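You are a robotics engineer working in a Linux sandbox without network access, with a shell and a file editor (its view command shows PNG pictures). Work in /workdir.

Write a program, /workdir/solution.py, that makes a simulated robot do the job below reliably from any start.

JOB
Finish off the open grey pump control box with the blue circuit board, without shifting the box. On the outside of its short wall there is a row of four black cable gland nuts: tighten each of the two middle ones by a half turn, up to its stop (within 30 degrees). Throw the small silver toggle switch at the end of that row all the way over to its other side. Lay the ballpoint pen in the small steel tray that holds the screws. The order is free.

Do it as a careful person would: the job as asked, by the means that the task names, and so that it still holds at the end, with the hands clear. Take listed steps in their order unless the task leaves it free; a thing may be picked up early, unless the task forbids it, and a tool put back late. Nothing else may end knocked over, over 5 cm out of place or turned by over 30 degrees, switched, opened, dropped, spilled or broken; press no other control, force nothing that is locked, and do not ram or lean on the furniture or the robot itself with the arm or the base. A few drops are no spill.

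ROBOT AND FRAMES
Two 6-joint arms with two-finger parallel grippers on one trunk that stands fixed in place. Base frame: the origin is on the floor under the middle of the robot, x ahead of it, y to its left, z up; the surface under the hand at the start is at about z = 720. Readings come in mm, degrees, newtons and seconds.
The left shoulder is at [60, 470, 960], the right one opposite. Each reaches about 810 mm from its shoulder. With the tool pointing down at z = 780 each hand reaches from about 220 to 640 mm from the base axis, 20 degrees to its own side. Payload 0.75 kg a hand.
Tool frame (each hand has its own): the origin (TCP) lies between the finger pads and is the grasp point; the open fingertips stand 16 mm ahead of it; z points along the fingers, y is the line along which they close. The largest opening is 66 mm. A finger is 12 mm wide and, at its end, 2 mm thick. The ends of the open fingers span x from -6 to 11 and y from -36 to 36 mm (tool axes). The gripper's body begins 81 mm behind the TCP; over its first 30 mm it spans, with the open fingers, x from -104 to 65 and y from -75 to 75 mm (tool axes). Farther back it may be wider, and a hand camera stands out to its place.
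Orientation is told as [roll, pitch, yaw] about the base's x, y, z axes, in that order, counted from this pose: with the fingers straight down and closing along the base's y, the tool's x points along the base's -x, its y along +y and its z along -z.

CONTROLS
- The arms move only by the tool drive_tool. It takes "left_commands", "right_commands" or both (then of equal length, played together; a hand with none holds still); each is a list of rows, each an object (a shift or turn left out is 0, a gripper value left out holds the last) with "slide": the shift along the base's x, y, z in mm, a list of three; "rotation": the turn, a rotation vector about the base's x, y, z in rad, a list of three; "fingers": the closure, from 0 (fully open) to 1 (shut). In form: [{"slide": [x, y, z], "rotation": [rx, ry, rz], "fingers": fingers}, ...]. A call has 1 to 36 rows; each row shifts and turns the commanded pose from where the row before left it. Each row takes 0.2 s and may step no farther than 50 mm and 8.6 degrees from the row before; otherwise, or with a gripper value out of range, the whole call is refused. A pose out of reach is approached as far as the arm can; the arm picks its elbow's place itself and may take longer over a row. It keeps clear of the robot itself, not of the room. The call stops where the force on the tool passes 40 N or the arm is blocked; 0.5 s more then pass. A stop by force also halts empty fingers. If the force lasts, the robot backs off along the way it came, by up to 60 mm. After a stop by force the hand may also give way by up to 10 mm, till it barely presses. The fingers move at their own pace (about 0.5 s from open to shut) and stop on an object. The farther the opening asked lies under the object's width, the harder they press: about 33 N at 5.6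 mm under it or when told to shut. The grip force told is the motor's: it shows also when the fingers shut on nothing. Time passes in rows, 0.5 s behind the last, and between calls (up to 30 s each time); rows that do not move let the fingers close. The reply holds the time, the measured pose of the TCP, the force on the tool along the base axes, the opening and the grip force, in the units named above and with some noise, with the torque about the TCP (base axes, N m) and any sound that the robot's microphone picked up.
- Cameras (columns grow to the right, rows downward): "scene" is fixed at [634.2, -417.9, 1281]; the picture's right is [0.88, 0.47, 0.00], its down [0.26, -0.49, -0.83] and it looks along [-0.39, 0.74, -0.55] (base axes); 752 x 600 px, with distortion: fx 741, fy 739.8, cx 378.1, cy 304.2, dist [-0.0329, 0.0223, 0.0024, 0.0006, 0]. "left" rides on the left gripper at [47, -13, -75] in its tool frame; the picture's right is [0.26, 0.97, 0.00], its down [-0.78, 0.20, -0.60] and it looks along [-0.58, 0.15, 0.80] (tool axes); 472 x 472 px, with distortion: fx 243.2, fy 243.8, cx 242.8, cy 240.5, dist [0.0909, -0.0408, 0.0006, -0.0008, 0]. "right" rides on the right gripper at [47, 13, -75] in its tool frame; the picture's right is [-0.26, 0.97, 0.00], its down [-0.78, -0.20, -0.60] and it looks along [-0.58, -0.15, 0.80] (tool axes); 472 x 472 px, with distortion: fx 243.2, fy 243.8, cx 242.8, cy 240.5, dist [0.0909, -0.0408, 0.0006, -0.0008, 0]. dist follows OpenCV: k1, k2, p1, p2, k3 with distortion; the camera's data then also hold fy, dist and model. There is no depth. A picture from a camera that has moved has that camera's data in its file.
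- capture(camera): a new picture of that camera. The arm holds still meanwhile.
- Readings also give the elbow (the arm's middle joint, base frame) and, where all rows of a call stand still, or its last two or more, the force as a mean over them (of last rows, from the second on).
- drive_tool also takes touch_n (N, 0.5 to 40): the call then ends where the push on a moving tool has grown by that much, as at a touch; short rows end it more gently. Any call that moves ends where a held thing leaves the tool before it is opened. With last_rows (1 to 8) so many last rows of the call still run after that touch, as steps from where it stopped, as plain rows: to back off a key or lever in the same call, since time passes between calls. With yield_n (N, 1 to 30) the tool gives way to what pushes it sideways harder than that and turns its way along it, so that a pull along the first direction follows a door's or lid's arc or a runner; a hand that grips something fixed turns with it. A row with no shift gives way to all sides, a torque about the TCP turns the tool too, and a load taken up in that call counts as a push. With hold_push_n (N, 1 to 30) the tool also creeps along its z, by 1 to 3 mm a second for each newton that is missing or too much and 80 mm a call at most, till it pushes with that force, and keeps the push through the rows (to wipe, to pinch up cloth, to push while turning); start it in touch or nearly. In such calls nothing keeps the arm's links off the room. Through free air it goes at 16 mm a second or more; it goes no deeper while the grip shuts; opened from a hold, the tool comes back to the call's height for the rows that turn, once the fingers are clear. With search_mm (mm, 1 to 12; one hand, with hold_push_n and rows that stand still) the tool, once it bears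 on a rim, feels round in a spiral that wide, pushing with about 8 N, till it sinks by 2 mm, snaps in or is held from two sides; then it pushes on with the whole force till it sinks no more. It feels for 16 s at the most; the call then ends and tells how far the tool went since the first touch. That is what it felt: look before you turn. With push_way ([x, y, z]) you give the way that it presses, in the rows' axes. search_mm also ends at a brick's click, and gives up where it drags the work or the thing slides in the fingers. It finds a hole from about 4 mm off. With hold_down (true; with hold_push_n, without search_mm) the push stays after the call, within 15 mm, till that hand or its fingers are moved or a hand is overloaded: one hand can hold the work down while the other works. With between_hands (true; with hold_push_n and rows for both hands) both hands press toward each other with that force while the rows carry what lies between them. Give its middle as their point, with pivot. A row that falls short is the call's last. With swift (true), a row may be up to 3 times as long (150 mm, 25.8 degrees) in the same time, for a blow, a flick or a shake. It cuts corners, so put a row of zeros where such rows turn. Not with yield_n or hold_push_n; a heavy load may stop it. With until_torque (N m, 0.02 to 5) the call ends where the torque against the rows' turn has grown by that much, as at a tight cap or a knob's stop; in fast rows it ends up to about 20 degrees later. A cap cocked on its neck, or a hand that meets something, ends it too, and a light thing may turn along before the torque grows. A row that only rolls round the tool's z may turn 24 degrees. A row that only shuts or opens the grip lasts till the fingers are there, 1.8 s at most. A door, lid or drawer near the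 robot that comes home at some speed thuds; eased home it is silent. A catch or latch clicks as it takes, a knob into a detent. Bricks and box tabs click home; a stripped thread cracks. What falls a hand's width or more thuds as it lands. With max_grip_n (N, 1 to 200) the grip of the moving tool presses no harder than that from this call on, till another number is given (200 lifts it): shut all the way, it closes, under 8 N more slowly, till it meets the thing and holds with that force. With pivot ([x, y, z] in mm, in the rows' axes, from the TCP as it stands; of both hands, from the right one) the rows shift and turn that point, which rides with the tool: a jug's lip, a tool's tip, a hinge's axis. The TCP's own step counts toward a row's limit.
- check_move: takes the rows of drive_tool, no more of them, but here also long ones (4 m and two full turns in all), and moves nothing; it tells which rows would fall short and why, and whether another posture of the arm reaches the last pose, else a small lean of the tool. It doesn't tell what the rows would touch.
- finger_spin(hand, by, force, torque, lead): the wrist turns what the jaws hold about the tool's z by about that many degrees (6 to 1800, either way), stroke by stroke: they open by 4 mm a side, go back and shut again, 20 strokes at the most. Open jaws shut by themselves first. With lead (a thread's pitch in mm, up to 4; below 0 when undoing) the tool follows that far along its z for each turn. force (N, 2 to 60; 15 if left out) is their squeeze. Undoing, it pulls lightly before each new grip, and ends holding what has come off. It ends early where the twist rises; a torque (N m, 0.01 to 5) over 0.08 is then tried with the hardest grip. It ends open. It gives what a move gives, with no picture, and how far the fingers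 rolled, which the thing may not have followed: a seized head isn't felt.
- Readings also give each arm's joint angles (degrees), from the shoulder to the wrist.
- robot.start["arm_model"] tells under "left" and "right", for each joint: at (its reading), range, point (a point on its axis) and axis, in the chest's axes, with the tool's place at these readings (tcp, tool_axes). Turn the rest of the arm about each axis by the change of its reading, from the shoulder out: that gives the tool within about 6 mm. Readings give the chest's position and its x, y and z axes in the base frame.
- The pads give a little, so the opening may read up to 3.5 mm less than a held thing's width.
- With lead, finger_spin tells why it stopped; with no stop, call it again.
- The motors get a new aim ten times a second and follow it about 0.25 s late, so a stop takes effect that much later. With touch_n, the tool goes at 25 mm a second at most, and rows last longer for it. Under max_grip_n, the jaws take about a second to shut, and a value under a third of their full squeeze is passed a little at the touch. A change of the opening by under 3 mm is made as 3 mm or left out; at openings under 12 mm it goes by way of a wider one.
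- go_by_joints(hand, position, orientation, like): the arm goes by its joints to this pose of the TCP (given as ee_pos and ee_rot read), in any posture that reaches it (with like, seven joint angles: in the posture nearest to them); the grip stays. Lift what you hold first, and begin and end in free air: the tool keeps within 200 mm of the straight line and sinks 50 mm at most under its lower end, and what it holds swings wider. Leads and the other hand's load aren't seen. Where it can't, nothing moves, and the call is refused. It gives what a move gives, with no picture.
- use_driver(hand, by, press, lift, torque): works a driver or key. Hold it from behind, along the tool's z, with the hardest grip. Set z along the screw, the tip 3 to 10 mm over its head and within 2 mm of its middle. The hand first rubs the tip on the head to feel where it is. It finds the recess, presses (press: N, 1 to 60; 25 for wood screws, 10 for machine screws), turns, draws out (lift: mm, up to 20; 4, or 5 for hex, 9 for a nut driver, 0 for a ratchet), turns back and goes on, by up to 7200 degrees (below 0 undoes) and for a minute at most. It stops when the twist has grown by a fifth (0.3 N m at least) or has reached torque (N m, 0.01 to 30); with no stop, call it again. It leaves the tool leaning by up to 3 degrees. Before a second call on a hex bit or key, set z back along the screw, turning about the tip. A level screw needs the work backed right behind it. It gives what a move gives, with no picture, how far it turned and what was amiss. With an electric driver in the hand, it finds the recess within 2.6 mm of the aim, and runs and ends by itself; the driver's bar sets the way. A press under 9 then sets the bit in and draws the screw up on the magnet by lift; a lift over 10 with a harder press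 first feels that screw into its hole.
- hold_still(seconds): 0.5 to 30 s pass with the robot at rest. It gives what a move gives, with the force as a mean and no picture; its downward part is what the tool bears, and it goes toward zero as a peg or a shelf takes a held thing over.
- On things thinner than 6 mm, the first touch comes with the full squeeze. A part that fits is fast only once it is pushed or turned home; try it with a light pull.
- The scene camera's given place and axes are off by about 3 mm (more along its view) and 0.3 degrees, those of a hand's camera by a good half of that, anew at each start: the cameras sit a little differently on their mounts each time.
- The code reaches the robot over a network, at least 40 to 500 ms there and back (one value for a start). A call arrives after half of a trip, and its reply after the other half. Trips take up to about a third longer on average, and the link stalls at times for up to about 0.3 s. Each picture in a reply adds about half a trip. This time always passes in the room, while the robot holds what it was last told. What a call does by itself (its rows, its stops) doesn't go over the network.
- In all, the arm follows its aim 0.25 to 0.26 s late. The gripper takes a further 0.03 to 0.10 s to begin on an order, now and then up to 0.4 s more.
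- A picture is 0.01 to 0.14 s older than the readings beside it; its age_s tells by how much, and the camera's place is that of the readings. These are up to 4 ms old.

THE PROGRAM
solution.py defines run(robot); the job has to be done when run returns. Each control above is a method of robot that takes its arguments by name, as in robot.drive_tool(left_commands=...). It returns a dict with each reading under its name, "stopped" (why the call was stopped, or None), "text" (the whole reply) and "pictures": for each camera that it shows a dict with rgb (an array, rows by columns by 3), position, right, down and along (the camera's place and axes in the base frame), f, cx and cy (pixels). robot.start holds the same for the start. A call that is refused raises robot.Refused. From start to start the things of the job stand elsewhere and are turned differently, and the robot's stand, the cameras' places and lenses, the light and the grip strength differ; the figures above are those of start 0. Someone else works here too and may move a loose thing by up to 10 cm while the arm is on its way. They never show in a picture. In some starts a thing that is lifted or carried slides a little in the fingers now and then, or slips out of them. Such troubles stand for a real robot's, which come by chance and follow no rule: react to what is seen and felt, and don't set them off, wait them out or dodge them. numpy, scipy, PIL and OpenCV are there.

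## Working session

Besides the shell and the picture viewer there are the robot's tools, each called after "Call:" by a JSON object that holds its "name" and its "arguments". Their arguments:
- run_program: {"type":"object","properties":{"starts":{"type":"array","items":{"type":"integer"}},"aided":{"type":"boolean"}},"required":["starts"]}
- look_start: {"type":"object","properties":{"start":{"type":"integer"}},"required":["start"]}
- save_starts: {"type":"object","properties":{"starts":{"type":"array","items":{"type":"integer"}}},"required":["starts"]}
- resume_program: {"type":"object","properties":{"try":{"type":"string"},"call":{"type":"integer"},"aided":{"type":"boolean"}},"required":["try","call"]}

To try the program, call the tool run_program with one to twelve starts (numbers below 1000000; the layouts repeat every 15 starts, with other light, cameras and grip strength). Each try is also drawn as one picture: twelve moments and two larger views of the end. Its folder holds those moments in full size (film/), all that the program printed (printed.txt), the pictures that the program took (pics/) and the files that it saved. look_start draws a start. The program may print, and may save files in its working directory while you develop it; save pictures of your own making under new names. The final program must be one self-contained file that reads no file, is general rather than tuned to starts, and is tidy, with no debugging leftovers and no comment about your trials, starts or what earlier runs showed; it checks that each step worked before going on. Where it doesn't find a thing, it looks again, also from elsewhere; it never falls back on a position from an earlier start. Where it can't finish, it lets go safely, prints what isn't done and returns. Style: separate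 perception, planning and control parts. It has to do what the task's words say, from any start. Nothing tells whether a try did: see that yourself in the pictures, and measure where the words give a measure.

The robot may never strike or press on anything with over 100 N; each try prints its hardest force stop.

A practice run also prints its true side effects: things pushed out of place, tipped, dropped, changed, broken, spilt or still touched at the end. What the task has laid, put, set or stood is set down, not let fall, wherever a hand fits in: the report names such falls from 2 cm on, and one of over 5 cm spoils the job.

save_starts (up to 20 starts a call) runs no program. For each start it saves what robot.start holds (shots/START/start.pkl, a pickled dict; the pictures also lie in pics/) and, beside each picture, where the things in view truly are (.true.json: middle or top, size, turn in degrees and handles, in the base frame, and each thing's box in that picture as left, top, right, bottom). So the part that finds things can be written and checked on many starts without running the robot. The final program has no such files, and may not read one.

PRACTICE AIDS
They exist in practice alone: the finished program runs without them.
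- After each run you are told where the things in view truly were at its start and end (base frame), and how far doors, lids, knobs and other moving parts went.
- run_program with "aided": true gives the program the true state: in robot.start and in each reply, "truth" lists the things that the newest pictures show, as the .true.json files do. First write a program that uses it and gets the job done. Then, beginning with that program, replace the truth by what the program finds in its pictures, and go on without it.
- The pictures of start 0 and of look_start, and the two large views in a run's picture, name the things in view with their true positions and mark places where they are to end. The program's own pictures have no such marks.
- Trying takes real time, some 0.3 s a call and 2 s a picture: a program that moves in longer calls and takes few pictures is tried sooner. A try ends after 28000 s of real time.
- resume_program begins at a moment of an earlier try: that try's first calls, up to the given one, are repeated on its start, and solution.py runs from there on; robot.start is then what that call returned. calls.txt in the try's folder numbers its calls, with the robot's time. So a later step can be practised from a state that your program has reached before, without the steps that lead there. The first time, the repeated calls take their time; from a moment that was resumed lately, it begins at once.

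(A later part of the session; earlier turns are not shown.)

```bash
cd /workdir && ls && wc -l src/*.py && cat src/a_geometry.py src/h_control.py
```

```text
all.pkl
build.sh
dev
gw.pkl
lib.py
pics
runs
shots
solution.py
src
src_bak1
start0
t1.py
t10.py
t11.py
t12.py
t13.py
t14.py
t15.py
t16.py
t17.py
t18.py
t19.py
t2.py
t20.py
t21.py
t3.py
t4.py
t5.py
t6.py
t7.py
t8.py
t9.py
tr.py
v
  204 src/a_geometry.py
  208 src/b_edges.py
  143 src/c_models.py
  162 src/d_things.py
  119 src/e_estimate.py
  190 src/f_planning.py
  107 src/g_penplan.py
  261 src/h_control.py
  305 src/j_job.py
 1699 total
"""Finish the pump control box: tighten two gland nuts, throw the toggle, put the pen away.

Parts of this file:
  geometry    poses, arm kinematics and the shapes of the hand and of the things
  perception  outlines fitted to pictures, and a filter that merges them
  planning    choice of hand, views and grips by reach and clearance
  control     moves that allow for joint friction, and moves guided by the hand camera
  job         the three steps, each with its checks

Lengths are in mm.  Angles are in degrees.  A pose is a 4 x 4 matrix.
"""
import copy
import functools
import itertools
from collections import namedtuple

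import cv2
import numpy as np
from scipy.ndimage import gaussian_filter1d, map_coordinates, median_filter, uniform_filter1d
from scipy.spatial.transform import Rotation


class StepFailed(Exception):
    """A step of the job cannot be finished."""


# ======================================================================================
# Geometry
# ======================================================================================

ORIGIN = np.zeros(3)
X_AXIS, Y_AXIS, Z_AXIS = np.eye(3)
HANDS = ("left", "right")
BENCH_Z = 720.0


def unit(v):
    v = np.asarray(v, float)
    return v / (np.linalg.norm(v, axis=-1, keepdims=True) + 1e-12)


def wrap(angle, period=360.0):
    return (angle + period / 2) % period - period / 2


def shift(vector):
    pose = np.eye(4)
    pose[:3, 3] = vector
    return pose


def turn(rotation_vector):
    pose = np.eye(4)
    pose[:3, :3] = cv2.Rodrigues(np.radians(rotation_vector, dtype=float))[0]
    return pose


def inverse(pose):
    result = np.eye(4)
    result[:3, :3] = pose[:3, :3].T
    result[:3, 3] = -pose[:3, 3] @ pose[:3, :3]
    return result


def apply(pose, points):
    return np.asarray(points, float) @ pose[:3, :3].T + pose[:3, 3]


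def nudged(pose, step, centre):
    """The pose turned by step[3:] about centre, then shifted by step[:3]."""
    return shift(centre + step[:3]) @ turn(step[3:]) @ shift(-centre) @ pose


def step_between(pose, other, centre):
    """The step with which nudged() takes pose to other."""
    motion = other @ inverse(pose)
    return np.r_[apply(motion, centre) - centre,
                 Rotation.from_matrix(motion[:3, :3]).as_rotvec(degrees=True)]


def poses_between(start, end, centre, count):
    """Even steps from one pose to another, with the point centre on a straight line."""
    step = step_between(start, end, centre)
    return [nudged(start, step * (k + 1) / count, centre) for k in range(count)]


class Kinematics:
    """A six-joint arm with a spherical wrist; its sizes come from the robot's arm model."""

    def __init__(self, start, hand):
        model = start["arm_model"][hand]
        chest = np.array(start["chest position"])
        at, points = np.delete(model["at"], 2), np.delete(model["point"], 2, 0) + chest
        self.limits = np.delete(model["range"], 2, 0)
        self.sense = np.sign(model["axis"][0][2])
        self.shoulder = points[1]
        self.upper = np.linalg.norm(points[2] - points[1])
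        self.fore = np.linalg.norm(points[4] - points[2])
        self.hand = np.linalg.norm(model["tcp"] + chest - points[4])
        self.crank = np.degrees(np.arccos((points[2] - points[1])[2] / self.upper)) - at[1]

    def _frames(self, q):
        links = (shift(self.shoulder) @ turn(Z_AXIS * self.sense * q[0]),
                 turn(Y_AXIS * (q[1] + self.crank)),
                 shift(Z_AXIS * self.upper) @ turn(Y_AXIS * (q[2] - self.crank)),
                 shift(Z_AXIS * self.fore) @ turn(Z_AXIS * self.sense * q[3]),
                 turn(Y_AXIS * q[4]),
                 turn(Z_AXIS * self.sense * q[5]) @ shift(Z_AXIS * self.hand))
        return np.array(list(itertools.accumulate(links, np.matmul)))

    def tool(self, q):
        return self._frames(q)[-1]

    def joints(self, tool):
        """Joint angles for a tool pose, elbow up; None beyond the arm's length."""
        wrist = tool[:3, 3] - tool[:3, 2] * self.hand - self.shoulder
        cosine = (wrist @ wrist - self.upper ** 2 - self.fore ** 2) / (2 * self.upper * self.fore)
        if abs(cosine) >= 1:
            return None
        bend, heading = np.arccos(cosine), np.arctan2(wrist[1], wrist[0])
        lean = (np.arctan2(np.hypot(*wrist[:2]), wrist[2])
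                - np.arctan2(self.fore * np.sin(bend), self.upper + self.fore * cosine))
        forearm = turn(Z_AXIS * np.degrees(heading)) @ turn(Y_AXIS * np.degrees(lean + bend))
        m = forearm[:3, :3].T @ tool[:3, :3]
        q = np.degrees([self.sense * heading, lean, bend,
                        self.sense * np.arctan2(m[1, 2], m[0, 2]),
                        np.arccos(np.clip(m[2, 2], -1, 1)),
                        self.sense * np.arctan2(m[2, 1], -m[2, 0])])
        return q + [0, -self.crank, self.crank, 0, 0, 0]

    def jacobian(self, q, point=np.zeros(3)):
        """Shift of a point of the tool, and turn of the tool, per degree of each joint."""
        frames = self._frames(q)
        axes = frames[range(6), :3, [2, 1, 1, 2, 1, 2]]
        axes[[0, 3, 5]] *= self.sense
        return np.c_[np.radians(np.cross(axes, apply(frames[-1], point) - frames[:, :3, 3])), axes].T

    def freedom(self, q):
        """Degrees left to the nearest joint limit, straight elbow or straight wrist."""
        if q is None:
            return -np.inf
        return min(np.min(q - self.limits[:, 0]), np.min(self.limits[:, 1] - q),
                   q[2] - self.crank - 16, q[4] - 8)


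# The hand, in the tool frame.  A finger is a wedge that widens from its tip backwards.
FULL_OPENING = 66.0
TIPS = np.array([3.4, 0.0, 16.15])
HAND_BLOCKS = (((-28, 28), (-75, 75), (-103, -81)),     # finger rail
               ((-108, -35), (-22, 22), (-135, -95)),   # bracket
               ((30, 65), (-28, 28), (-100, -72)),      # camera
               ((-40, 40), (-40, 40), (-240, -105)))    # wrist
PLATFORM = ((-400, 175), (-650, 650), (775, 835))       # the robot's top plate, in the base frame


def finger_section(side, opening, back):
    """The four corners of a finger's cross-section, so far back from its tip."""
    return np.array([[x, side * (opening / 2 + y), TIPS[2] - back]
                     for x in (-1.46 - 0.356 * back, 8.23 + 0.206 * back)
                     for y in (0.097 * back, 2.83 + 0.413 * back)])


# The box.  Origin: on the gland wall, on the axis of the largest gland; x into the box, z up.
# stop_angle tells where a flat of the nut faces at its stop, clockwise from the top.
Gland = namedtuple("Gland", "name y flange_radius flats hex_end length nose_radius stop_angle")
GLANDS = (Gland("first gland nut", -30.9, 11.1, 17.2, 17.4, 23.7, 6.5, None),
          Gland("large middle gland nut", 0.0, 19.15, 31.0, 22.4, 32.1, 10.6, 21.0),
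          Gland("small middle gland nut", 35.8, 15.0, 24.0, 19.5, 27.0, 8.7, 8.0),
          Gland("last gland nut", 60.6, 10.8, 16.6, 17.0, 22.4, 5.7, None))
FLANGE_THICKNESS, HEX_START = 4.3, 8.4
GLAND_HEIGHT = 47.0
RIM_Z, RIM_X, RIM_Y, RIM_WIDTH = 31.4, (-1.85, 278.2), (-64.5, 114.5), 5.35
BOSS_RADIUS, BOSS_HOLE_RADIUS = 11.0, 2.3
TOGGLE_PIVOT = np.array([-10.5, 78.7, 11.0])
TOGGLE_LENGTH, TOGGLE_RADIUS, TOGGLE_THROW, TOGGLE_BUSH_RADIUS = 22.0, 2.7, 25.0, 9.0
UP, DOWN = 1, -1


def gland_slices(gland):
    """Discs that enclose a gland: from and to how far out of the wall, and how wide."""
    dome = np.linspace(gland.hex_end, gland.length, 4)
    radii = gland.nose_radius + (gland.flats / 2 - gland.nose_radius) * np.array([1.0, 0.9, 0.6])
    return [(0, FLANGE_THICKNESS, gland.flange_radius), (HEX_START, gland.hex_end, 0.577 * gland.flats),
            *zip(dome, dome[1:], radii)]


def toggle_lever(position):
    """The lever's pose when thrown UP or DOWN; it runs from the pivot along its z."""
    return shift(TOGGLE_PIVOT) @ turn(Y_AXIS * (position * TOGGLE_THROW - 90))


# The tray.  Origin: in the middle of its rim; y along its long sides, x towards the screws' heads.
TRAY_HALF_SIZE, TRAY_CORNER_RADIUS, TRAY_HEIGHT, TRAY_SHEET = np.array([45.0, 55.0]), 13.0, 16.0, 1.5
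SCREW_SHANKS = ((-18, 7), (-42, 42), (-16, -8))
SCREW_HEADS = ((7, 18), (-42, 42), (-16, -3))

# The pen.  Origin: in the middle of its axis; x from the point to the button.
PEN_RADIUS = 5.0
PEN_PROFILE = np.array([(-67, 0.9), (-54.4, 4.3), (-52.7, 4.6), (-21.3, 4.6), (15, 4.9), (59.5, 3.7),
                        (60, 2.1), (69, 2.1)])
PEN_HALF_LENGTH = 69.0
PEN_RING, PEN_SLEEVE = (-54.4, -52.7), (-52.7, -21.3)   # a bright ring, then black rubber

HEIGHTS = {"box": BENCH_Z + GLAND_HEIGHT, "tray": BENCH_Z + TRAY_HEIGHT, "pen": BENCH_Z + PEN_RADIUS}


# ======================================================================================
# Control
# ======================================================================================

class Arm:
    """Moves one arm along paths of joint readings, allowing for the joints' sag and friction.

    drive_tool only takes steps from its own commanded pose, which it does not tell; aim is the
    estimate of that pose, refined by where free moves end.
    """

    MAX_ROWS = 36
    FRICTION = np.array([0.14, 1.14, 0.45, 0.16, 0.24, 0.09])   # by which a moving joint trails
    SOFTNESS = np.array([0.0, 0.182, 0.042, 0.35, 0.31, 0.0])   # sag per leverage of the hand's weight

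    def __init__(self, rig, hand):
        self.rig, self.hand = rig, hand
        self.kinematics = rig.estimate.kinematics[hand]
        self.guess_aim()

    def reading(self, name):
        return np.array(self.rig.readings[f"{self.hand}_{name}"], float)

    def opening(self):
        return float(self.reading("gripper_width"))

    def told_tool(self):
        pose = shift(self.reading("ee_pos"))
        pose[:3, :3] = Rotation.from_euler("xyz", self.reading("ee_rot"), degrees=True).as_matrix()
        return pose @ turn(180 * Y_AXIS)

    def joints(self):
        """The joint readings, sharpened by the finer reading of the tool's position."""
        joints = np.delete(self.reading("joint angles"), 2)
        slopes = self.kinematics.jacobian(joints)[:3]
        miss = self.reading("ee_pos") - self.kinematics.tool(joints)[:3, 3]
        return joints + slopes.T @ np.linalg.solve(slopes @ slopes.T + 20 * np.eye(3), miss)

    def tool(self):
        return self.rig.estimate.tool(self.hand, self.joints())

    def tips(self):
        return apply(self.tool(), TIPS)

    def _sag(self, joints):
        return -self.SOFTNESS * self.kinematics.jacobian(joints, -0.7 * self.kinematics.hand * Z_AXIS)[2]

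    def _aim_slopes(self, joints):
        """Shift (base axes) and turn (tool axes) of the aim per degree of each joint."""
        slopes = self.kinematics.jacobian(joints)
        return np.vstack([slopes[:3], self.aim[:3, :3].T @ slopes[3:]])

    def guess_aim(self):
        joints = self.joints()
        self.aim = self.kinematics.tool(joints - 0.7 * self._sag(joints))
        spread = self._aim_slopes(joints) * (0.3 * self.FRICTION + 0.12)
        self.aim_covariance = spread @ spread.T

    def _learn_aim(self, goal, moved):
        """A Kalman step from how far the joints that moved have missed their goal."""
        slopes = np.linalg.inv(self._aim_slopes(goal))[moved]
        jitter = np.diag(np.square([0.65] * 3 + [0.15] * 3))
        self.aim_covariance += 0.06 * jitter
        spread = slopes @ (self.aim_covariance + jitter) @ slopes.T + 0.15 ** 2 * np.eye(len(slopes))
        gain = self.aim_covariance @ slopes.T @ np.linalg.inv(spread)
        step = gain @ np.clip(self.joints() - goal, -2, 2)[moved]
        self.aim = shift(step[:3]) @ self.aim @ turn(step[3:])
        self.aim_covariance -= gain @ slopes @ self.aim_covariance

    def _drive(self, aims, opening, **options):
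        """Send poses as rows; the reason for a stop, or None."""
        rows = []
        for aim in aims:
            step = step_between(self.aim, aim, self.aim[:3, 3]).round(6)
            parts = int(max(np.linalg.norm(step[:3]) / 45, np.linalg.norm(step[3:]) / 8)) + 1
            row = {"slide": (step[:3] / parts).tolist(), "rotation": np.radians(step[3:] / parts).tolist()}
            if opening is not None:
                row["fingers"] = float(np.clip(1 - opening / FULL_OPENING, 0, 1))
            rows += [row] * parts
            self.aim = aim
        for first in range(0, len(rows), self.MAX_ROWS):
            commands = {f"{self.hand}_commands": rows[first:first + self.MAX_ROWS]}
            self.rig.readings = self.rig.robot.drive_tool(**commands, **options)
            if self.rig.readings["stopped"]:
                self.guess_aim()
                return self.rig.readings["stopped"]
        return None

    def follow(self, path, opening=None, free=True):
        """Pass through joint readings, one a row, and end with no joint pulling on its friction."""
        start, goal = self.joints(), path[-1]
        changes = np.diff(np.vstack([start, path]), axis=0)
        headings = np.sign(changes) * (np.abs(changes).sum(0) > 0.04)
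        leads = [joints + self.FRICTION * heading for joints, heading in zip(path, headings)]
        aims = [joints - self._sag(joints) for joints in leads + leads[-1:] * 3 + [goal]]
        if min(self.kinematics.freedom(aim) for aim in aims) < 0:
            raise StepFailed(f"the {self.hand} arm would meet a joint's limit")
        stop = self._drive([self.kinematics.tool(aim) for aim in aims], opening)
        moved = headings[-1] * np.sum(changes[-3:], axis=0) > 0.3
        if free and not stop and moved.any():
            self._learn_aim(goal, moved)
        return stop

    def trace(self, tools, opening=None, free=True):
        """Pass through true poses, one a row."""
        path = [self.rig.estimate.joints(self.hand, tool) for tool in tools]
        if any(joints is None for joints in path):
            raise StepFailed(f"the {self.hand} arm does not reach")
        return self.follow(path, opening, free)

    def relax(self):
        """Stop pressing on whatever the hand touches."""
        self.follow([self.joints()])

    def move(self, tool, opening=None, pace=8.0, free=True):
        """Take the fingertips along a straight line to a true pose, by pace mm a row."""
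        step = step_between(self.tool(), tool, self.tips())
        rows = int(max(np.linalg.norm(step[:3]), 3 * np.linalg.norm(step[3:])) / pace) + 1
        return self.trace(poses_between(self.tool(), tool, self.tips(), rows), opening, free)

    def swing(self, joints, opening=None):
        """Go to a posture with all joints moving evenly."""
        start = self.joints()
        travel = np.linalg.norm((self.kinematics.tool(joints) - self.kinematics.tool(start))[:3, 3])
        rows = int(max(travel / 20, np.abs(joints - start).max() / 5)) + 2
        ease = (1 - np.cos(np.linspace(0, np.pi, rows + 1)[1:])) / 2
        return self.follow(start + ease[:, None] * (joints - start), opening)

    def travel(self, tool, opening=None):
        """Go to a true pose by a route that is clear."""
        for posture in self.rig.planner.route(self.hand, self.joints(), tool, max(self.opening(), opening or 0)):
            if self.swing(posture, opening):
                raise StepFailed(f"the {self.hand} arm was stopped on its way")

    def roll_towards(self, tool, free=True):
        """Turn the hand about the line from wrist to fingertips, which moves no large joint."""
        angle = step_between(self.tool(), tool, self.tips())[3:] @ tool[:3, 2]
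        start = self.kinematics.tool(self.joints())
        axis = unit(start[:3, :3] @ (TIPS + self.kinematics.hand * Z_AXIS))
        angles = np.linspace(0, angle, int(abs(angle) / 5) + 2)[1:]
        return self.follow([self.kinematics.joints(nudged(start, np.r_[0, 0, 0, a * axis], apply(start, TIPS)))
                            for a in angles], free=free)

    def settle(self, tool, tolerance=1.0, tries=8):
        """Correct small misses of the fingertips, with as few large joints as will do."""
        weights = np.kron(np.diag([1.0, 0.35]), tool[:3, :3].T) * np.c_[[1, 1, 0.7, 1, 1, 1]]
        for attempt in range(tries + 1):
            miss = weights @ step_between(self.tool(), tool, self.tips())
            if np.linalg.norm(miss) < tolerance or attempt == tries:
                return np.linalg.norm(miss) < 2 * tolerance
            joints = self.joints()
            slopes = weights @ self.kinematics.jacobian(joints, TIPS)
            for used in ([3, 4, 5], [0, 3, 4, 5], [2, 3, 4, 5], [1, 3, 4, 5], [0, 2, 3, 4, 5], range(6)):
                change = np.linalg.lstsq(slopes[:, used], miss, rcond=None)[0]
                if np.linalg.norm(slopes[:, used] @ change - miss) < 0.7 * tolerance:
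                    break
            joints[used] += change
            self.follow([joints])

    def grip(self, opening, force=None):
        options = {} if force is None else {"max_grip_n": force}
        self._drive([self.aim] * 2, opening, **options)
        return self.opening()


class Rig:
    """The robot with its newest readings, its two arms, the shared estimate and the planner."""

    def __init__(self, robot):
        self.robot, self.readings = robot, robot.start
        self.estimate = Estimate({hand: Kinematics(robot.start, hand) for hand in HANDS})
        self.planner = Planner(self.estimate)
        self.arms = {hand: Arm(self, hand) for hand in HANDS}
        for hand in HANDS:
            self.capture(hand)
        scene = self.capture("scene")
        for thing, model in MODELS.items():
            place = model.places(scene, self.estimate.camera(scene))[0]
            if place.score > model.clear_score:
                self.estimate.suppose(thing, place, scene)

    def capture(self, name):
        data = self.robot.capture(camera=name)["pictures"][name]
        if name == "scene":
            return Picture(name, data)
        arm = self.arms[name]
        picture = Picture(name, data, arm.joints(), arm.opening())
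        self.estimate.note_posture(name, picture.joints)
        if name not in self.estimate.mounts:
            self.estimate.mounts[name] = find_mount(picture, arm.told_tool()).camera
        picture.cover_fingers(self.estimate.mounts[name])
        return picture

    def park(self, hand):
        """Raise a hand in front of its own shoulder, out of the other's way."""
        arm = self.arms[hand]
        place = arm.kinematics.shoulder * [1, 0.9, 1] + [240, 0, 90]
        if np.linalg.norm(arm.tool()[:3, 3] - place) > 40:
            arm.travel(shift(place) @ attitude(0, 90, 0))

    def take(self, hand):
        """This hand's arm, with the other one parked."""
        self.park(HANDS[1 - HANDS.index(hand)])
        return self.arms[hand]

    def recover(self):
        """After a failure, trust less in what was learnt of the arms."""
        for hand, arm in self.arms.items():
            arm.guess_aim()
            self.estimate.loosen(hand, 0.5 * np.array(Estimate.ARM_SPREAD))

    def look(self, name, thing, needed=True):
        """Correct the estimate from a camera's picture of a thing.

        Gives the picture and its camera in the thing's frame; None if the thing is not made
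        out and the look is not needed.
        """
        picture, model = self.capture(name), MODELS[thing]
        match = best_match(model.prepare(picture), model.outline, model.centre,
                           *self.estimate.expect(picture, thing, model.centre))
        if not model.convinces(picture, match):
            if needed:
                raise StepFailed(f"the {thing} is not seen where it should be")
            return None
        self.estimate.absorb(picture, thing, model.centre, match)
        return picture, match.camera

    def _overviews(self):
        """Pictures of the bench: the scene camera's, then the hands' from several places."""
        for hand in HANDS:
            self.park(hand)
        yield self.capture("scene")
        for (x, y), hand in itertools.product(((280, 170), (470, 170), (270, 0), (420, 20)), HANDS):
            place = [x, y * np.sign(SIDE_ROLL[hand]), BENCH_Z + 290]
            self.take(hand).travel(shift(place) @ attitude(0, 84, 0), FULL_OPENING)
            yield self.capture(hand)

    def _guesses(self, thing):
        """Put a thing's estimate at one likely place after another, and leave it at the likeliest."""
        if thing in self.estimate.found:
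            yield
        sightings = []
        for picture in self._overviews():
            place = MODELS[thing].places(picture, self.estimate.camera(picture))[0]
            sightings.append((place, picture))
            if place.score > MODELS[thing].clear_score:
                yield self.estimate.suppose(thing, place, picture)
        sightings.sort(key=lambda sighting: -sighting[0].score)
        for place, picture in sightings[:3] + sightings[:1]:
            yield self.estimate.suppose(thing, place, picture)

    def find(self, thing, confirm):
        """Search for a thing until confirm(), a closer look, succeeds; gives what that gives."""
        for _ in self._guesses(thing):
            try:
                return confirm()
            except StepFailed:
                continue
        raise StepFailed(f"the {thing} is not found within reach")
```

```bash
cd /workdir && cat src/j_job.py
```

```text
# ======================================================================================
# The job
# ======================================================================================

HALF_TURN = 180.0
OVERTURN = 20.0      # by which the fingers slip on round a nut that has met its stop
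NUT_SQUEEZE = 3.0    # newtons: enough to turn a nut, too little to drag the box
PEN_SQUEEZE = 25.0
ATTEMPTS = 6


def best_hand(plan):
    """The hand for which plan(hand) gives the best result."""
    merits = {hand: result.merit for hand in HANDS if (result := plan(hand))}
    if not merits:
        raise StepFailed("neither hand reaches it")
    return max(merits, key=merits.get)


def required(plan):
    if plan is None:
        raise StepFailed("the hand does not reach it")
    return plan


def view_wall(rig, arm, point, distance, dip, aside=0):
    """Look at a point of the gland wall, and from other places if the first does not do."""
    for farther, steeper in ((0, 0), (40, 12), (15, -8)):
        arm.travel(rig.planner.wall_view(arm.hand, point, distance + farther, dip + steeper, aside), FULL_OPENING)
        if view := rig.look(arm.hand, "box", needed=False):
            return view
    raise StepFailed("the gland wall is not seen")


class NutTurner:
    """Tightens one gland nut stroke by stroke, keeping count of the turn that is still to go."""

    def __init__(self, rig, gland):
        self.rig, self.gland, self.task = rig, gland, f"tighten the {gland.name}"
        self.middle = np.array([-gland.hex_end, gland.y, 0.0])
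        self.arm = self.plan = None
        self.to_go = HALF_TURN

    def attempt(self):
        self.rig.find("box", self._approach)
        self.plan = required(self.rig.planner.strokes(self.arm.hand, self.gland))
        if self.to_go > 0:
            self._work()
        self.to_go = self._seen_shortfall()
        if self.to_go:
            raise StepFailed(f"it seems to be {self.to_go:.0f} degrees from its stop")

    def _approach(self):
        self.arm = self.rig.take(best_hand(lambda hand: self.rig.planner.strokes(hand, self.gland)))
        for distance in (140, 70):
            view_wall(self.rig, self.arm, self.middle, distance, 55)

    def _seen_shortfall(self):
        """How far the flats stand from where the stop would leave them; 0 if no view objects."""
        angles = [nut_angle(*view_wall(self.rig, self.arm, self.middle, distance, 55), self.gland)
                  for distance in (55, 85)]
        shortfalls = [(self.gland.stop_angle - angle) % 60 for angle in angles if angle is not None]
        return max(shortfalls) if shortfalls and all(15 < rest < 45 for rest in shortfalls) else 0

    def _grip_pose(self, angle, offset=(0, 0, 0)):
        return self.rig.estimate.pose("box") @ shift(offset) @ nut_grip(self.gland, self.plan.attitude, angle)

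    def _next_stroke(self):
        """The flat to take, and the angles at which the fingers take it and leave it."""
        first, last = self.plan.first, self.plan.last
        earliest = min(first - 10, last - 75)
        flat = earliest + (self.gland.stop_angle - self.to_go - earliest) % 60
        start = max(flat, first)
        return flat, start, np.clip(flat + self.to_go + OVERTURN, start + 8, last)

    def _holds(self):
        return -2 < self.arm.opening() - self.gland.flats < 6

    def _stroke(self):
        """Roll back, grip, roll on and let go; the angle at which the fingers end."""
        arm = self.arm
        flat, start, end = self._next_stroke()
        arm.roll_towards(self._grip_pose(start))
        self.rig.look(arm.hand, "box", needed=False)
        if arm.settle(self._grip_pose(start)):
            arm.grip(0, NUT_SQUEEZE)
        if self._holds():
            arm.roll_towards(self._grip_pose(end), free=False)
            if self._holds():
                self.to_go -= end - flat
        else:
            end = start
        arm.grip(nut_opening(self.gland))
        self.rig.look(arm.hand, "box", needed=False)
        return end

    def _work(self):
        """Go in, make the strokes that take the nut to its stop, and come out again."""
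        arm, angle = self.arm, self._next_stroke()[1]
        standoff = -26 * self.plan.attitude[:3, 2] * [1, 1, 0.4]
        arm.travel(self._grip_pose(angle, standoff), nut_opening(self.gland))
        self.rig.look(arm.hand, "box")
        arm.settle(self._grip_pose(angle, standoff), 1.5)
        try:
            arm.move(self._grip_pose(angle), pace=4)
            for _ in range(10):
                angle = self._stroke()
                if self.to_go < -OVERTURN / 2:
                    return
                arm.settle(self._grip_pose(angle), 1.8)
            raise StepFailed("the fingers keep slipping off it")
        finally:
            arm.move(self._grip_pose(angle, standoff), nut_opening(self.gland), pace=4)


class ToggleThrower:
    """Pushes the toggle's lever through its middle detent to the stop on the other side."""

    task = "throw the toggle switch"

    def __init__(self, rig):
        self.rig = rig
        self.origin = None

    def attempt(self):
        rig = self.rig
        arm = rig.find("box", self._approach)
        if self.origin is None:
            self.origin = UP if self._seen_position(arm) > 0 else DOWN
        self._push(arm, required(rig.planner.toggle_push(arm.hand, self.origin)))
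        if self._seen_position(arm) * self.origin > -0.75:
            raise StepFailed("its lever is not seen at the other side")

    def _approach(self):
        arm = self.rig.take(best_hand(lambda hand: self.rig.planner.toggle_push(hand, self.origin or UP)))
        view_wall(self.rig, arm, GLAND_ROW + 30 * Y_AXIS, 120, 50)
        return arm

    def _seen_position(self, arm):
        point = TOGGLE_PIVOT - [8, 8, 0]
        evidence = sum(lever_evidence(*view_wall(self.rig, arm, point, *view))
                       for view in ((50, 30, 25), (45, 36, 38), (60, 28, 45)))
        return LEVER_POSITIONS[evidence.argmax()]

    def _push(self, arm, push):
        """The arm is soft, so the aim runs on well past the stop while the tips are kept on line."""
        def placed(tool, offset=(0, 0, 0)):
            return self.rig.estimate.pose("box") @ shift(offset) @ tool

        standoff, lead = -25 * push.start[:3, 2] * [1, 1, 0.4], np.zeros(3)
        arm.grip(0, NUT_SQUEEZE)
        arm.travel(placed(push.start, standoff))
        self.rig.look(arm.hand, "box")
        try:
            arm.move(placed(push.start), pace=4)
            self.rig.look(arm.hand, "box", needed=False)
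            arm.settle(placed(push.start), 1.2)
            for tool in poses_between(push.start, shift(-12 * self.origin * Z_AXIS) @ push.end, TOGGLE_PIVOT, 11):
                arm.move(placed(tool, lead), pace=2, free=False)
                miss = apply(tool, TIPS) - apply(inverse(self.rig.estimate.pose("box")), arm.tips())
                lead = np.clip(lead + 0.6 * miss, -3, 3) * [1, 1, 0]
        finally:
            arm.move(placed(push.start), pace=4)
            arm.move(placed(push.start, standoff), pace=4)


class PenMover:
    """Takes the pen from the bench and lays it in the tray."""

    task = "lay the pen in the tray"
    VIEW_DISTANCES = (130, 175, 95)

    def __init__(self, rig):
        self.rig, self.estimate = rig, rig.estimate
        self.arm = None
        self.touched = False

    def attempt(self):
        rig = self.rig
        if self._seen_in_tray():
            return
        rig.find("pen", lambda: self._view_from_above("pen"))
        self.arm = rig.take(best_hand(lambda hand: PenPlanner(rig.planner, hand).errand()))
        planner = PenPlanner(rig.planner, self.arm.hand)
        errand = required(planner.errand())
        self._view("tray", errand.release @ errand.grip)
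        self._view("pen", errand.grip)
        errand = required(planner.errand())
        try:
            self._pick(errand)
            self._carry(errand, planner.lookouts(errand))
            self._lay(errand)
        finally:
            if self._holds():
                self._put_back(errand)
        if not self._seen_in_tray():
            raise StepFailed("it is not seen in the tray")

    def _view(self, thing, tool=None):
        """Look at a thing from above, or with the hand turned like a tool pose in its frame."""
        pose = self.estimate.pose(thing)
        like = None if tool is None else pose @ tool
        for distance in self.VIEW_DISTANCES:
            if view := self.rig.planner.bench_view(self.arm.hand, pose[:3, 3], distance, like):
                self.arm.travel(view.tool, FULL_OPENING)
                if sight := self.rig.look(self.arm.hand, thing, needed=False):
                    return sight
        raise StepFailed(f"the {thing} is not seen where it should be")

    def _view_from_above(self, thing):
        point, distance = self.estimate.pose(thing)[:3, 3], self.VIEW_DISTANCES[0]
        self.arm = self.rig.take(best_hand(lambda hand: self.rig.planner.bench_view(hand, point, distance)))
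        return self._view(thing)

    def _seen_in_tray(self):
        """Find the tray and the way round its screws lie; whether the pen has arrived in it."""
        sight = self.rig.find("tray", lambda: self._view_from_above("tray"))
        if heads_side(*sight) < 0:
            self.estimate.turn_round("tray")
        return self.touched and pen_in_tray(*sight)

    def _holds(self):
        return PEN_RADIUS < self.arm.opening() < 3 * PEN_RADIUS and self.arm.reading("grasp_force") > 4

    def _check_hold(self):
        if not self._holds():
            raise StepFailed("it is not between the fingers")

    def _pick(self, errand):
        arm = self.arm

        def backed_off(distance):
            return self.estimate.pose("pen") @ errand.grip @ shift(-distance * Z_AXIS)

        arm.travel(backed_off(PEN_STANDOFF), PEN_OPENING)
        self.rig.look(arm.hand, "pen")
        arm.move(backed_off(20), pace=4)
        self.rig.look(arm.hand, "pen", needed=False)
        arm.settle(backed_off(20), 1.5)
        self.touched = True
        arm.move(shift(-1.5 * Z_AXIS) @ backed_off(0), pace=3, free=False)
        arm.relax()
        arm.grip(0, PEN_SQUEEZE)
        arm.move(shift(CARRY_LIFT * Z_AXIS) @ backed_off(0), pace=5)
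        self._check_hold()

    def _carry(self, errand, lookouts):
        """Take the pen to the tray, and make sure that the tray is still there."""
        stop = self.arm.trace(errand.way)
        self._check_hold()
        if stop:
            raise StepFailed("the arm was stopped on its way")
        for tool in lookouts:
            self.arm.move(tool)
            self._check_hold()
            if self.rig.look(self.arm.hand, "tray", needed=False):
                return
        self.rig.look("scene", "tray")

    def _lay(self, errand):
        arm, grip = self.arm, errand.grip

        def above(height):
            return shift(height * Z_AXIS) @ self.estimate.pose("tray") @ errand.release @ grip

        for _ in range(2):
            grip = seen_grip(self.rig.capture(arm.hand), self.estimate.mounts[arm.hand], grip)
            arm.move(above(19), pace=4)
            self._check_hold()
            self.rig.look(arm.hand, "tray", needed=False)
        arm.settle(above(19), 1.5)
        self._check_hold()
        self._set_down(above(0))

    def _set_down(self, tool):
        self.arm.move(tool, pace=3, free=False)
        self.arm.relax()
        self.arm.grip(PEN_RELEASE)
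        self.arm.move(shift(10 * Z_AXIS) @ tool @ shift(-35 * Z_AXIS), pace=4)

    def _put_back(self, errand):
        """Return the pen to where it lay, so that the hand is free again."""
        nearest = np.argmin([np.linalg.norm((tool - self.arm.tool())[:3, 3]) for tool in errand.way])
        self.arm.move(errand.way[nearest])
        self.arm.trace(errand.way[nearest::-1])
        self._set_down(self.estimate.pose("pen") @ errand.grip)


def run(robot):
    rig = Rig(robot)
    steps = [NutTurner(rig, GLANDS[1]), NutTurner(rig, GLANDS[2]), ToggleThrower(rig), PenMover(rig)]
    tasks = [(step.task, step.attempt) for step in steps]
    tasks += [(f"take the {hand} hand clear", functools.partial(rig.park, hand)) for hand in HANDS]
    for task, attempt in tasks:
        for _ in range(ATTEMPTS):
            try:
                attempt()
                break
            except (StepFailed, robot.Refused, ValueError, cv2.error) as failure:
                reason = failure
                rig.recover()
        else:
            print(f"Not done: {task}: {reason}.")
```

```bash
cd /workdir && cat src/b_edges.py src/c_models.py
```

```text
# ======================================================================================
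# Perception: outlines in pictures
# ======================================================================================

# Points on the edges of a model, the edges' directions there, and for each point whether the
# picture is known to grow brighter towards the edge's left.
Outline = namedtuple("Outline", "points tangents signed")
Match = namedtuple("Match", "camera information support strain")
Place = namedtuple("Place", "score x y yaw")


def joined(outlines):
    return Outline(*(np.concatenate(part) for part in zip(*outlines)))


def subset(outline, keep):
    return Outline(*(part[keep] for part in outline))


def straight_edge(start, end, count, signed=True):
    return Outline(np.linspace(start, end, count),
                   np.tile(unit(np.subtract(end, start)), (count, 1)), np.full(count, signed))


def arc(centre, radius, first, last, count):
    """A level, round edge between two angles."""
    angles = np.radians(np.linspace(first, last, count))
    spokes = np.c_[np.cos(angles), np.sin(angles), np.zeros(count)]
    return Outline(centre + radius * spokes, np.sign(last - first) * np.cross(Z_AXIS, spokes),
                   np.ones(count, bool))


class Picture:
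    """A picture with its lens; one from a hand also keeps the arm's joints and opening."""

    def __init__(self, name, data, joints=None, opening=None):
        self.name, self.joints, self.opening = name, joints, opening
        self.rgb = np.asarray(data["rgb"], np.float32)
        self.grey = self.rgb.mean(2)
        self.size = np.array(self.grey.shape[::-1])
        self.focal = np.array([data["f"], data.get("fy", data["f"])])
        self.middle = np.array([data["cx"], data["cy"]])
        self.distortion = np.array(data.get("dist", np.zeros(5)), float)
        self.told_pose = shift(data["position"])
        self.told_pose[:3, :3] = Rotation.from_matrix(
            np.column_stack([data["right"], data["down"], data["along"]])).as_matrix()
        self.covered = np.zeros(self.grey.shape, np.uint8)

    def by_warmth(self):
        """The same picture with a grey in which wood is light and steel is dark, in sun or shade."""
        result = copy.copy(self)
        result.grey = 100 * ((self.rgb[..., 0] + 12) / (self.rgb[..., 2] + 12)) ** 2
        return result

    def project(self, camera, points):
        local = apply(inverse(camera), points)
        depth = np.maximum(local[..., 2], 1.0)
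        x, y = local[..., 0] / depth, local[..., 1] / depth
        k1, k2, p1, p2, k3 = self.distortion
        r2 = np.minimum(x * x + y * y, 2.0)
        gain = 1 + r2 * (k1 + r2 * (k2 + r2 * k3)) + 2 * np.clip(p1 * y + p2 * x, -0.01, 0.01)
        return np.stack([x * gain + p2 * r2, y * gain + p1 * r2], -1) * self.focal + self.middle

    def ray(self, camera, pixel):
        flat = ((pixel - self.middle) / self.focal).reshape(1, 1, 2)
        flat = cv2.undistortPoints(flat, np.eye(3), self.distortion).ravel()
        return unit(camera[:3, :3] @ np.r_[flat, 1.0])

    def shows(self, pixels):
        inside = np.all((pixels > 3) & (pixels < self.size - 4), axis=-1)
        at = np.clip(pixels, 0, self.size - 1).round().astype(int)
        return inside & (self.covered[at[..., 1], at[..., 0]] == 0)

    def cover(self, camera, corners):
        """Leave out what a convex body hides."""
        hull = cv2.convexHull(self.project(camera, corners).round().astype(np.int32))
        cv2.fillConvexPoly(self.covered, hull, 1)
        cv2.polylines(self.covered, [hull], True, 1, 7)

    def cover_fingers(self, mount):
        self.covered[:] = 0
        for side in (-1, 1):
            sections = [finger_section(side, self.opening, back) for back in (0, 25, 55, 62, 76)]
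            self.cover(mount, np.vstack(sections[:3]))
            self.cover(mount, np.vstack(sections[2:] + [sections[3] + [6, 0, 0],
                                                        sections[4] + [8, 0, 0]]))

    def brightness(self, pixels):
        return map_coordinates(self.grey, [pixels[..., 1], pixels[..., 0]], order=1, mode="nearest")

    def edge_frames(self, camera, outline):
        """Where the outline's points lie in the picture, and the edges' normals there."""
        pixels = self.project(camera, outline.points)
        along = unit(self.project(camera, outline.points + 0.1 * outline.tangents) - pixels)
        return pixels, np.c_[along[:, 1], -along[:, 0]]

    def find_edges(self, camera, outline, reach):
        """The nearest clear edge across each point of the outline: place, normal and weight."""
        pixels, normals = self.edge_frames(camera, outline)
        steps = np.arange(-reach - 1, reach + 1.01, 0.25)
        across = pixels[:, None] + normals[:, None] * steps[:, None]
        along = np.c_[-normals[:, 1], normals[:, 0]][:, None]
        profile = np.mean([self.brightness(across + k * along) for k in (-1, 0, 1)], axis=0)
        slope = 4 * gaussian_filter1d(profile, 3, axis=1, order=1, mode="nearest")
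        slope = np.where(outline.signed[:, None], slope, np.abs(slope))
        peak = (slope >= np.roll(slope, 1, 1)) & (slope >= np.roll(slope, -1, 1))
        peak[:, :3] = peak[:, -3:] = False
        contrast = peak * slope / (gaussian_filter1d(profile, 4, axis=1) + 10)
        best = np.argmax(np.minimum(contrast, 0.12) * np.exp(-0.5 * (steps / reach) ** 2), axis=1)
        weight = np.clip((contrast[np.arange(len(best)), best] - 0.02) / 0.05, 0, 1)
        found = pixels + normals * steps[best, None]
        return found, normals, weight * self.shows(pixels) * self.shows(found)


def fit_outline(picture, model, centre, expected, spread, guess, reaches):
    """Move the camera, in the model's frame, until the model's outline lies on edges.

    expected and spread are the camera's pose and its covariance (of a step about centre) as
    known without this picture; guess is the pose to begin with.
    """
    stiffness = np.linalg.inv(spread)
    step = step_between(expected, guess, centre)
    for reach in reaches:
        outline = model(picture, nudged(expected, step, centre))
        found, normals, weight = picture.find_edges(nudged(expected, step, centre), outline, reach)

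        def misses(trial):
            pixels = picture.project(nudged(expected, trial, centre), outline.points)
            return np.sum((pixels - found) * normals, axis=1)

        for _ in range(3):
            miss = misses(step)
            slopes = np.column_stack([misses(step + 0.01 * e) - miss for e in np.eye(6)]) / 0.01
            trust = 0.4 * weight / (1 + (miss / max(0.6, reach / 3)) ** 2)
            information = slopes.T @ (slopes * trust[:, None])
            step = step - np.linalg.solve(information + stiffness,
                                          slopes.T @ (trust * miss) + stiffness @ step)
    camera = nudged(expected, step, centre)
    shown = picture.shows(picture.project(camera, outline.points)).sum()
    support = np.sum(weight * np.exp(-0.5 * misses(step) ** 2)) / max(shown, 0.4 * len(weight))
    return Match(camera, information, support, step @ stiffness @ step)


def likely_cameras(picture, model, centre, expected, spread, count):
    """Coarse search over the camera's aim, roll and distance: the best few poses."""
    sight = centre - expected[:3, 3]
    distance, way = np.linalg.norm(sight), unit(sight)
    scale = picture.focal[0] / distance
    span = int(np.clip(1.6 * scale * np.sqrt(np.linalg.eigvalsh(spread[:3, :3])[-1]), 5, 50))
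    rolls = int(min(3 * np.sqrt(way @ spread[3:, 3:] @ way) / 2, 7))
    depths = int(min(3 * np.sqrt(way @ spread[:3, :3] @ way) / distance / 0.035, 7))

    down, right = np.gradient(cv2.GaussianBlur(np.log(picture.grey + 10), (0, 0), 2))
    usable = (1 - cv2.dilate(picture.covered, np.ones((5, 5)))) / (np.hypot(right, down) + 0.03)
    right, down = (np.pad(g * usable, 4 * span) for g in (right, down))
    outline = model(picture, expected)
    outline = subset(outline, np.flatnonzero(outline.signed)[::max(1, outline.signed.sum() // 110)])

    ranked = []
    for roll, depth in itertools.product(range(-rolls, rolls + 1), range(-depths, depths + 1)):
        camera = nudged(expected, np.r_[0.035 * depth * sight, 2 * roll * way], centre)
        pixels, normals = picture.edge_frames(camera, outline)
        votes = np.zeros((2 * span + 1, 2 * span + 1), np.float32)
        for (u, v), (nu, nv) in zip(pixels.round().astype(int) + 2 * span, normals):
            if 0 <= u < picture.size[0] + 4 * span and 0 <= v < picture.size[1] + 4 * span:
                window = np.s_[v:v + 4 * span + 1:2, u:u + 4 * span + 1:2]
                votes += right[window] * nu + down[window] * nv
        _, score, _, place = cv2.minMaxLoc(votes)
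        ranked.append((score, camera, 2 * (np.array(place) - span)))
    ranked.sort(key=lambda entry: -entry[0])
    cameras = []
    for _, camera, offset in ranked[:count]:
        seen = picture.ray(camera, picture.project(camera, centre) + offset)
        cameras.append(nudged(camera, np.r_[0, 0, 0, np.degrees(np.cross(seen, way))], camera[:3, 3]))
    return cameras


BENCH_CELL = 2.0
BENCH_GRID = np.stack(np.meshgrid(np.arange(120, 900, BENCH_CELL), np.arange(-560, 560, BENCH_CELL),
                                  indexing="ij"), axis=-1)


def search_bench(picture, camera, outline, height, yaws, count):
    """Slide and turn a flat outline over the bench; the best few places."""
    pixels = picture.project(camera, np.insert(BENCH_GRID, 2, height + outline.points[:, 2].mean(), -1))
    slopes = np.gradient(cv2.GaussianBlur(np.log(picture.brightness(pixels) + 10), (0, 0), 0.8))
    usable = cv2.erode(picture.shows(pixels).astype(np.float32), np.ones((5, 5)))
    slopes = [slope * usable / (np.hypot(*slopes) + 0.05) for slope in slopes]
    reach = int(np.hypot(*outline.points.T[:2]).max() / BENCH_CELL) + 2

    scores, turns = np.zeros(usable.shape, np.float32), np.zeros(usable.shape)
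    for yaw in yaws:
        pose = turn(Z_AXIS * yaw)
        cells = (apply(pose, outline.points)[:, :2] / BENCH_CELL).round().astype(int) + reach
        stencil = np.zeros((2 * reach + 1, 2 * reach + 1, 2), np.float32)
        np.add.at(stencil, tuple(cells.T), apply(pose, np.cross(Z_AXIS, outline.tangents))[:, :2])
        votes = sum(cv2.filter2D(slope, -1, stencil[..., k] / len(cells), borderType=cv2.BORDER_CONSTANT)
                    for k, slope in enumerate(slopes))
        turns[votes > scores] = yaw
        scores = np.maximum(scores, votes)

    places = []
    for _ in range(count):
        cell = np.unravel_index(scores.argmax(), scores.shape)
        places.append(Place(scores[cell], *BENCH_GRID[cell], turns[cell]))
        scores[np.linalg.norm(BENCH_GRID - BENCH_GRID[cell], axis=-1) < 40] = 0
    return places

# ======================================================================================
# Perception: the fingers and the box
# ======================================================================================

GLAND_ROW = np.array([-12.0, 20.0, 0.0])


def finger_outline(picture, _camera):
    edges = []
    for side in (-1, 1):
        def corner(back, index):
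            return finger_section(side, picture.opening, back)[index]

        for start, end, count in ((corner(0, 0) + 2 * X_AXIS, corner(0, 2) - 2 * X_AXIS, 12),
                                  (corner(50, 0), corner(3, 0), 28),
                                  (corner(2, 3), corner(24, 3), 24)):
            edges.append(straight_edge(*(start, end)[::side], count))
    return joined(edges)


def ring(gland, out, radius, angles):
    """Points round a gland's axis, so far out from the wall; angles run clockwise from the top."""
    angles = np.radians(angles)
    return np.c_[np.full(len(angles), -out), gland.y - radius * np.sin(angles), radius * np.cos(angles)]


@functools.lru_cache(maxsize=None)
def gland_bodies(gland):
    """Flange, nut and dome as convex sets of corners; the nut, which turns, is taken as round."""
    sixths, circle = np.arange(0, 360, 60), np.arange(0, 360, 10)
    radius = gland.flats / 2
    bends = np.radians(np.linspace(0, 90, 6))
    return [np.vstack([ring(gland, out, gland.flange_radius, sixths) for out in (0, FLANGE_THICKNESS)]),
            np.vstack([ring(gland, out, 1.04 * radius, circle) for out in (HEX_START, gland.hex_end)]),
            np.vstack([ring(gland, gland.hex_end + (gland.length - gland.hex_end) * np.sin(bend),
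                            gland.nose_radius + (radius - 0.4 - gland.nose_radius) * np.cos(bend),
                            circle) for bend in bends])]


def silhouettes(picture, camera, groups):
    """For groups of convex bodies, the part of each body's silhouette that stands free."""
    bodies = [(number, body) for number, group in enumerate(groups) for body in group]
    hulls = []
    for _, body in bodies:
        pixels = picture.project(camera, body)
        order = cv2.convexHull(pixels.astype(np.float32), returnPoints=False).ravel()
        sides = np.roll(pixels[order], -1, 0) - pixels[order]
        hulls.append((body[order], pixels[order], sides, unit(np.c_[sides[:, 1], -sides[:, 0]])))
    outlines = []
    for own, (corners, pixels, sides, _) in enumerate(hulls):
        lengths = np.linalg.norm(sides, axis=1)
        marks = np.r_[0, np.cumsum(lengths)]
        stops = np.arange(1, marks[-1], max(2.5, marks[-1] / 200))
        k = np.searchsorted(marks, stops) - 1
        part = ((stops - marks[k]) / lengths[k])[:, None]
        places, free = pixels[k] + sides[k] * part, np.ones(len(k), bool)
        for other, (_, rim, _, normals) in enumerate(hulls):
            if other != own:
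                gap = 0 if bodies[other][0] == bodies[own][0] else 2.5
                free &= np.max(places @ normals.T - np.sum(rim * normals, axis=1), axis=1) > gap
        runs = (np.roll(corners, -1, 0) - corners)[k]
        outlines.append(subset(Outline(corners[k] + runs * part, unit(runs), np.ones(len(k), bool)), free))
    return outlines


def in_sight(eye, points, glands):
    """Which of the points none of these glands hides from the eye."""
    free = np.ones(points.shape[:-1], bool)
    for gland in glands:
        for start, end, radius in gland_slices(gland):
            for out in (start, end):
                part = (-out - eye[0]) / (points[..., 0] - eye[0])
                passing = eye + (points - eye) * part[..., None]
                free &= (part > 1) | (np.hypot(passing[..., 1] - gland.y, passing[..., 2]) > radius + 1)
    return free


def wall_outline(eye):
    """The edges of the box's shell that the glands do not hide from the eye."""
    top = RIM_X[0] + (RIM_WIDTH if eye[2] > RIM_Z else 0)
    edges = [straight_edge([3.8, 95, -29.7], [3.8, -45, -29.7], 36),
             straight_edge([top, -40, RIM_Z], [top, 90, RIM_Z], 36)]
    if eye[2] > RIM_Z + 10:
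        edges.append(straight_edge([RIM_X[1], -45, RIM_Z], [RIM_X[1], 95, RIM_Z], 20, False))
        edges += [straight_edge([20, y, RIM_Z], [255, y, RIM_Z], 15, False) for y in RIM_Y]
    outline = joined(edges)
    return subset(outline, in_sight(eye, outline.points, GLANDS))


def box_outline(picture, camera):
    groups = [gland_bodies(gland) for gland in GLANDS]
    return joined(silhouettes(picture, camera, groups) + [wall_outline(camera[:3, 3])])


def nut_angle(picture, camera, gland):
    """The direction of a nut's flats, modulo 60, or None if the picture does not tell.

    Each flat is even in brightness and in ribbing, so the right angle explains most of the
    variation round the nut.
    """
    eye = camera[:3, 3]
    around = np.degrees(np.arctan2(gland.y - eye[1], eye[2])) + np.arange(-62, 62, 0.5)
    outs = np.linspace(HEX_START + 2.5, gland.hex_end - 3.5, 8)
    others = [other for other in GLANDS if other != gland]
    band = np.array([ring(gland, out, 0.53 * gland.flats, around) for out in outs])
    seen = np.all(in_sight(eye, band, others) & picture.shows(picture.project(camera, band)), axis=0)
    if seen.sum() < 130 or np.hypot(eye[1] - gland.y, eye[2]) < -0.4 * (eye[0] + HEX_START):
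        return None
    angles, costs = np.arange(60), []
    for angle in angles:
        off_flat = wrap(around - angle, 60)
        radii = gland.flats / 2 / np.cos(np.radians(off_flat))
        surface = np.array([ring(gland, out, radii, around) for out in outs])
        profile = np.median(np.log(picture.brightness(picture.project(camera, surface)) + 5), axis=0)
        level = median_filter(uniform_filter1d(profile, 5), 21)
        ribbing = median_filter(np.abs(profile - uniform_filter1d(profile, 11)), 31)
        features = np.c_[level, 5 * ribbing][seen]
        flats = np.round((around - angle)[seen] / 60)
        costs.append(sum(np.abs(features[flats == k] - np.median(features[flats == k], axis=0)).sum()
                         for k in np.unique(flats)))
    best = np.argmin(costs)
    rival = np.min(np.array(costs)[np.abs(wrap(angles - best, 60)) >= 12])
    return best if costs[best] < 0.8 * rival else None


LEVER_POSITIONS = np.linspace(1.2 * DOWN, 1.2 * UP, 25)


def lever_evidence(picture, camera):
    """For each of LEVER_POSITIONS, how clearly the picture shows both long edges of the lever."""
    lengths = np.linspace(6, TOGGLE_LENGTH - 4, 14)[:, None]
    radii = np.interp(lengths, [0, TOGGLE_LENGTH - 4], [0.6 * TOGGLE_RADIUS, TOGGLE_RADIUS])
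    evidence = []
    for position in LEVER_POSITIONS:
        axis = toggle_lever(position)[:3, 2]
        across = unit(np.cross(axis, TOGGLE_PIVOT - camera[:3, 3]))
        middles = TOGGLE_PIVOT + lengths * axis + np.linspace(-1.2, 1.2, 9)[:, None, None] * across
        inner, outer = (np.log(10 + picture.brightness(picture.project(
            camera, [middles + side * (radii + margin) * across for side in (-1, 1)])))
            for margin in (-0.7, 0.7))
        evidence.append(np.sqrt(np.minimum(np.abs(inner - outer), 0.3).mean(2).prod(0)).max())
    return np.array(evidence)
```

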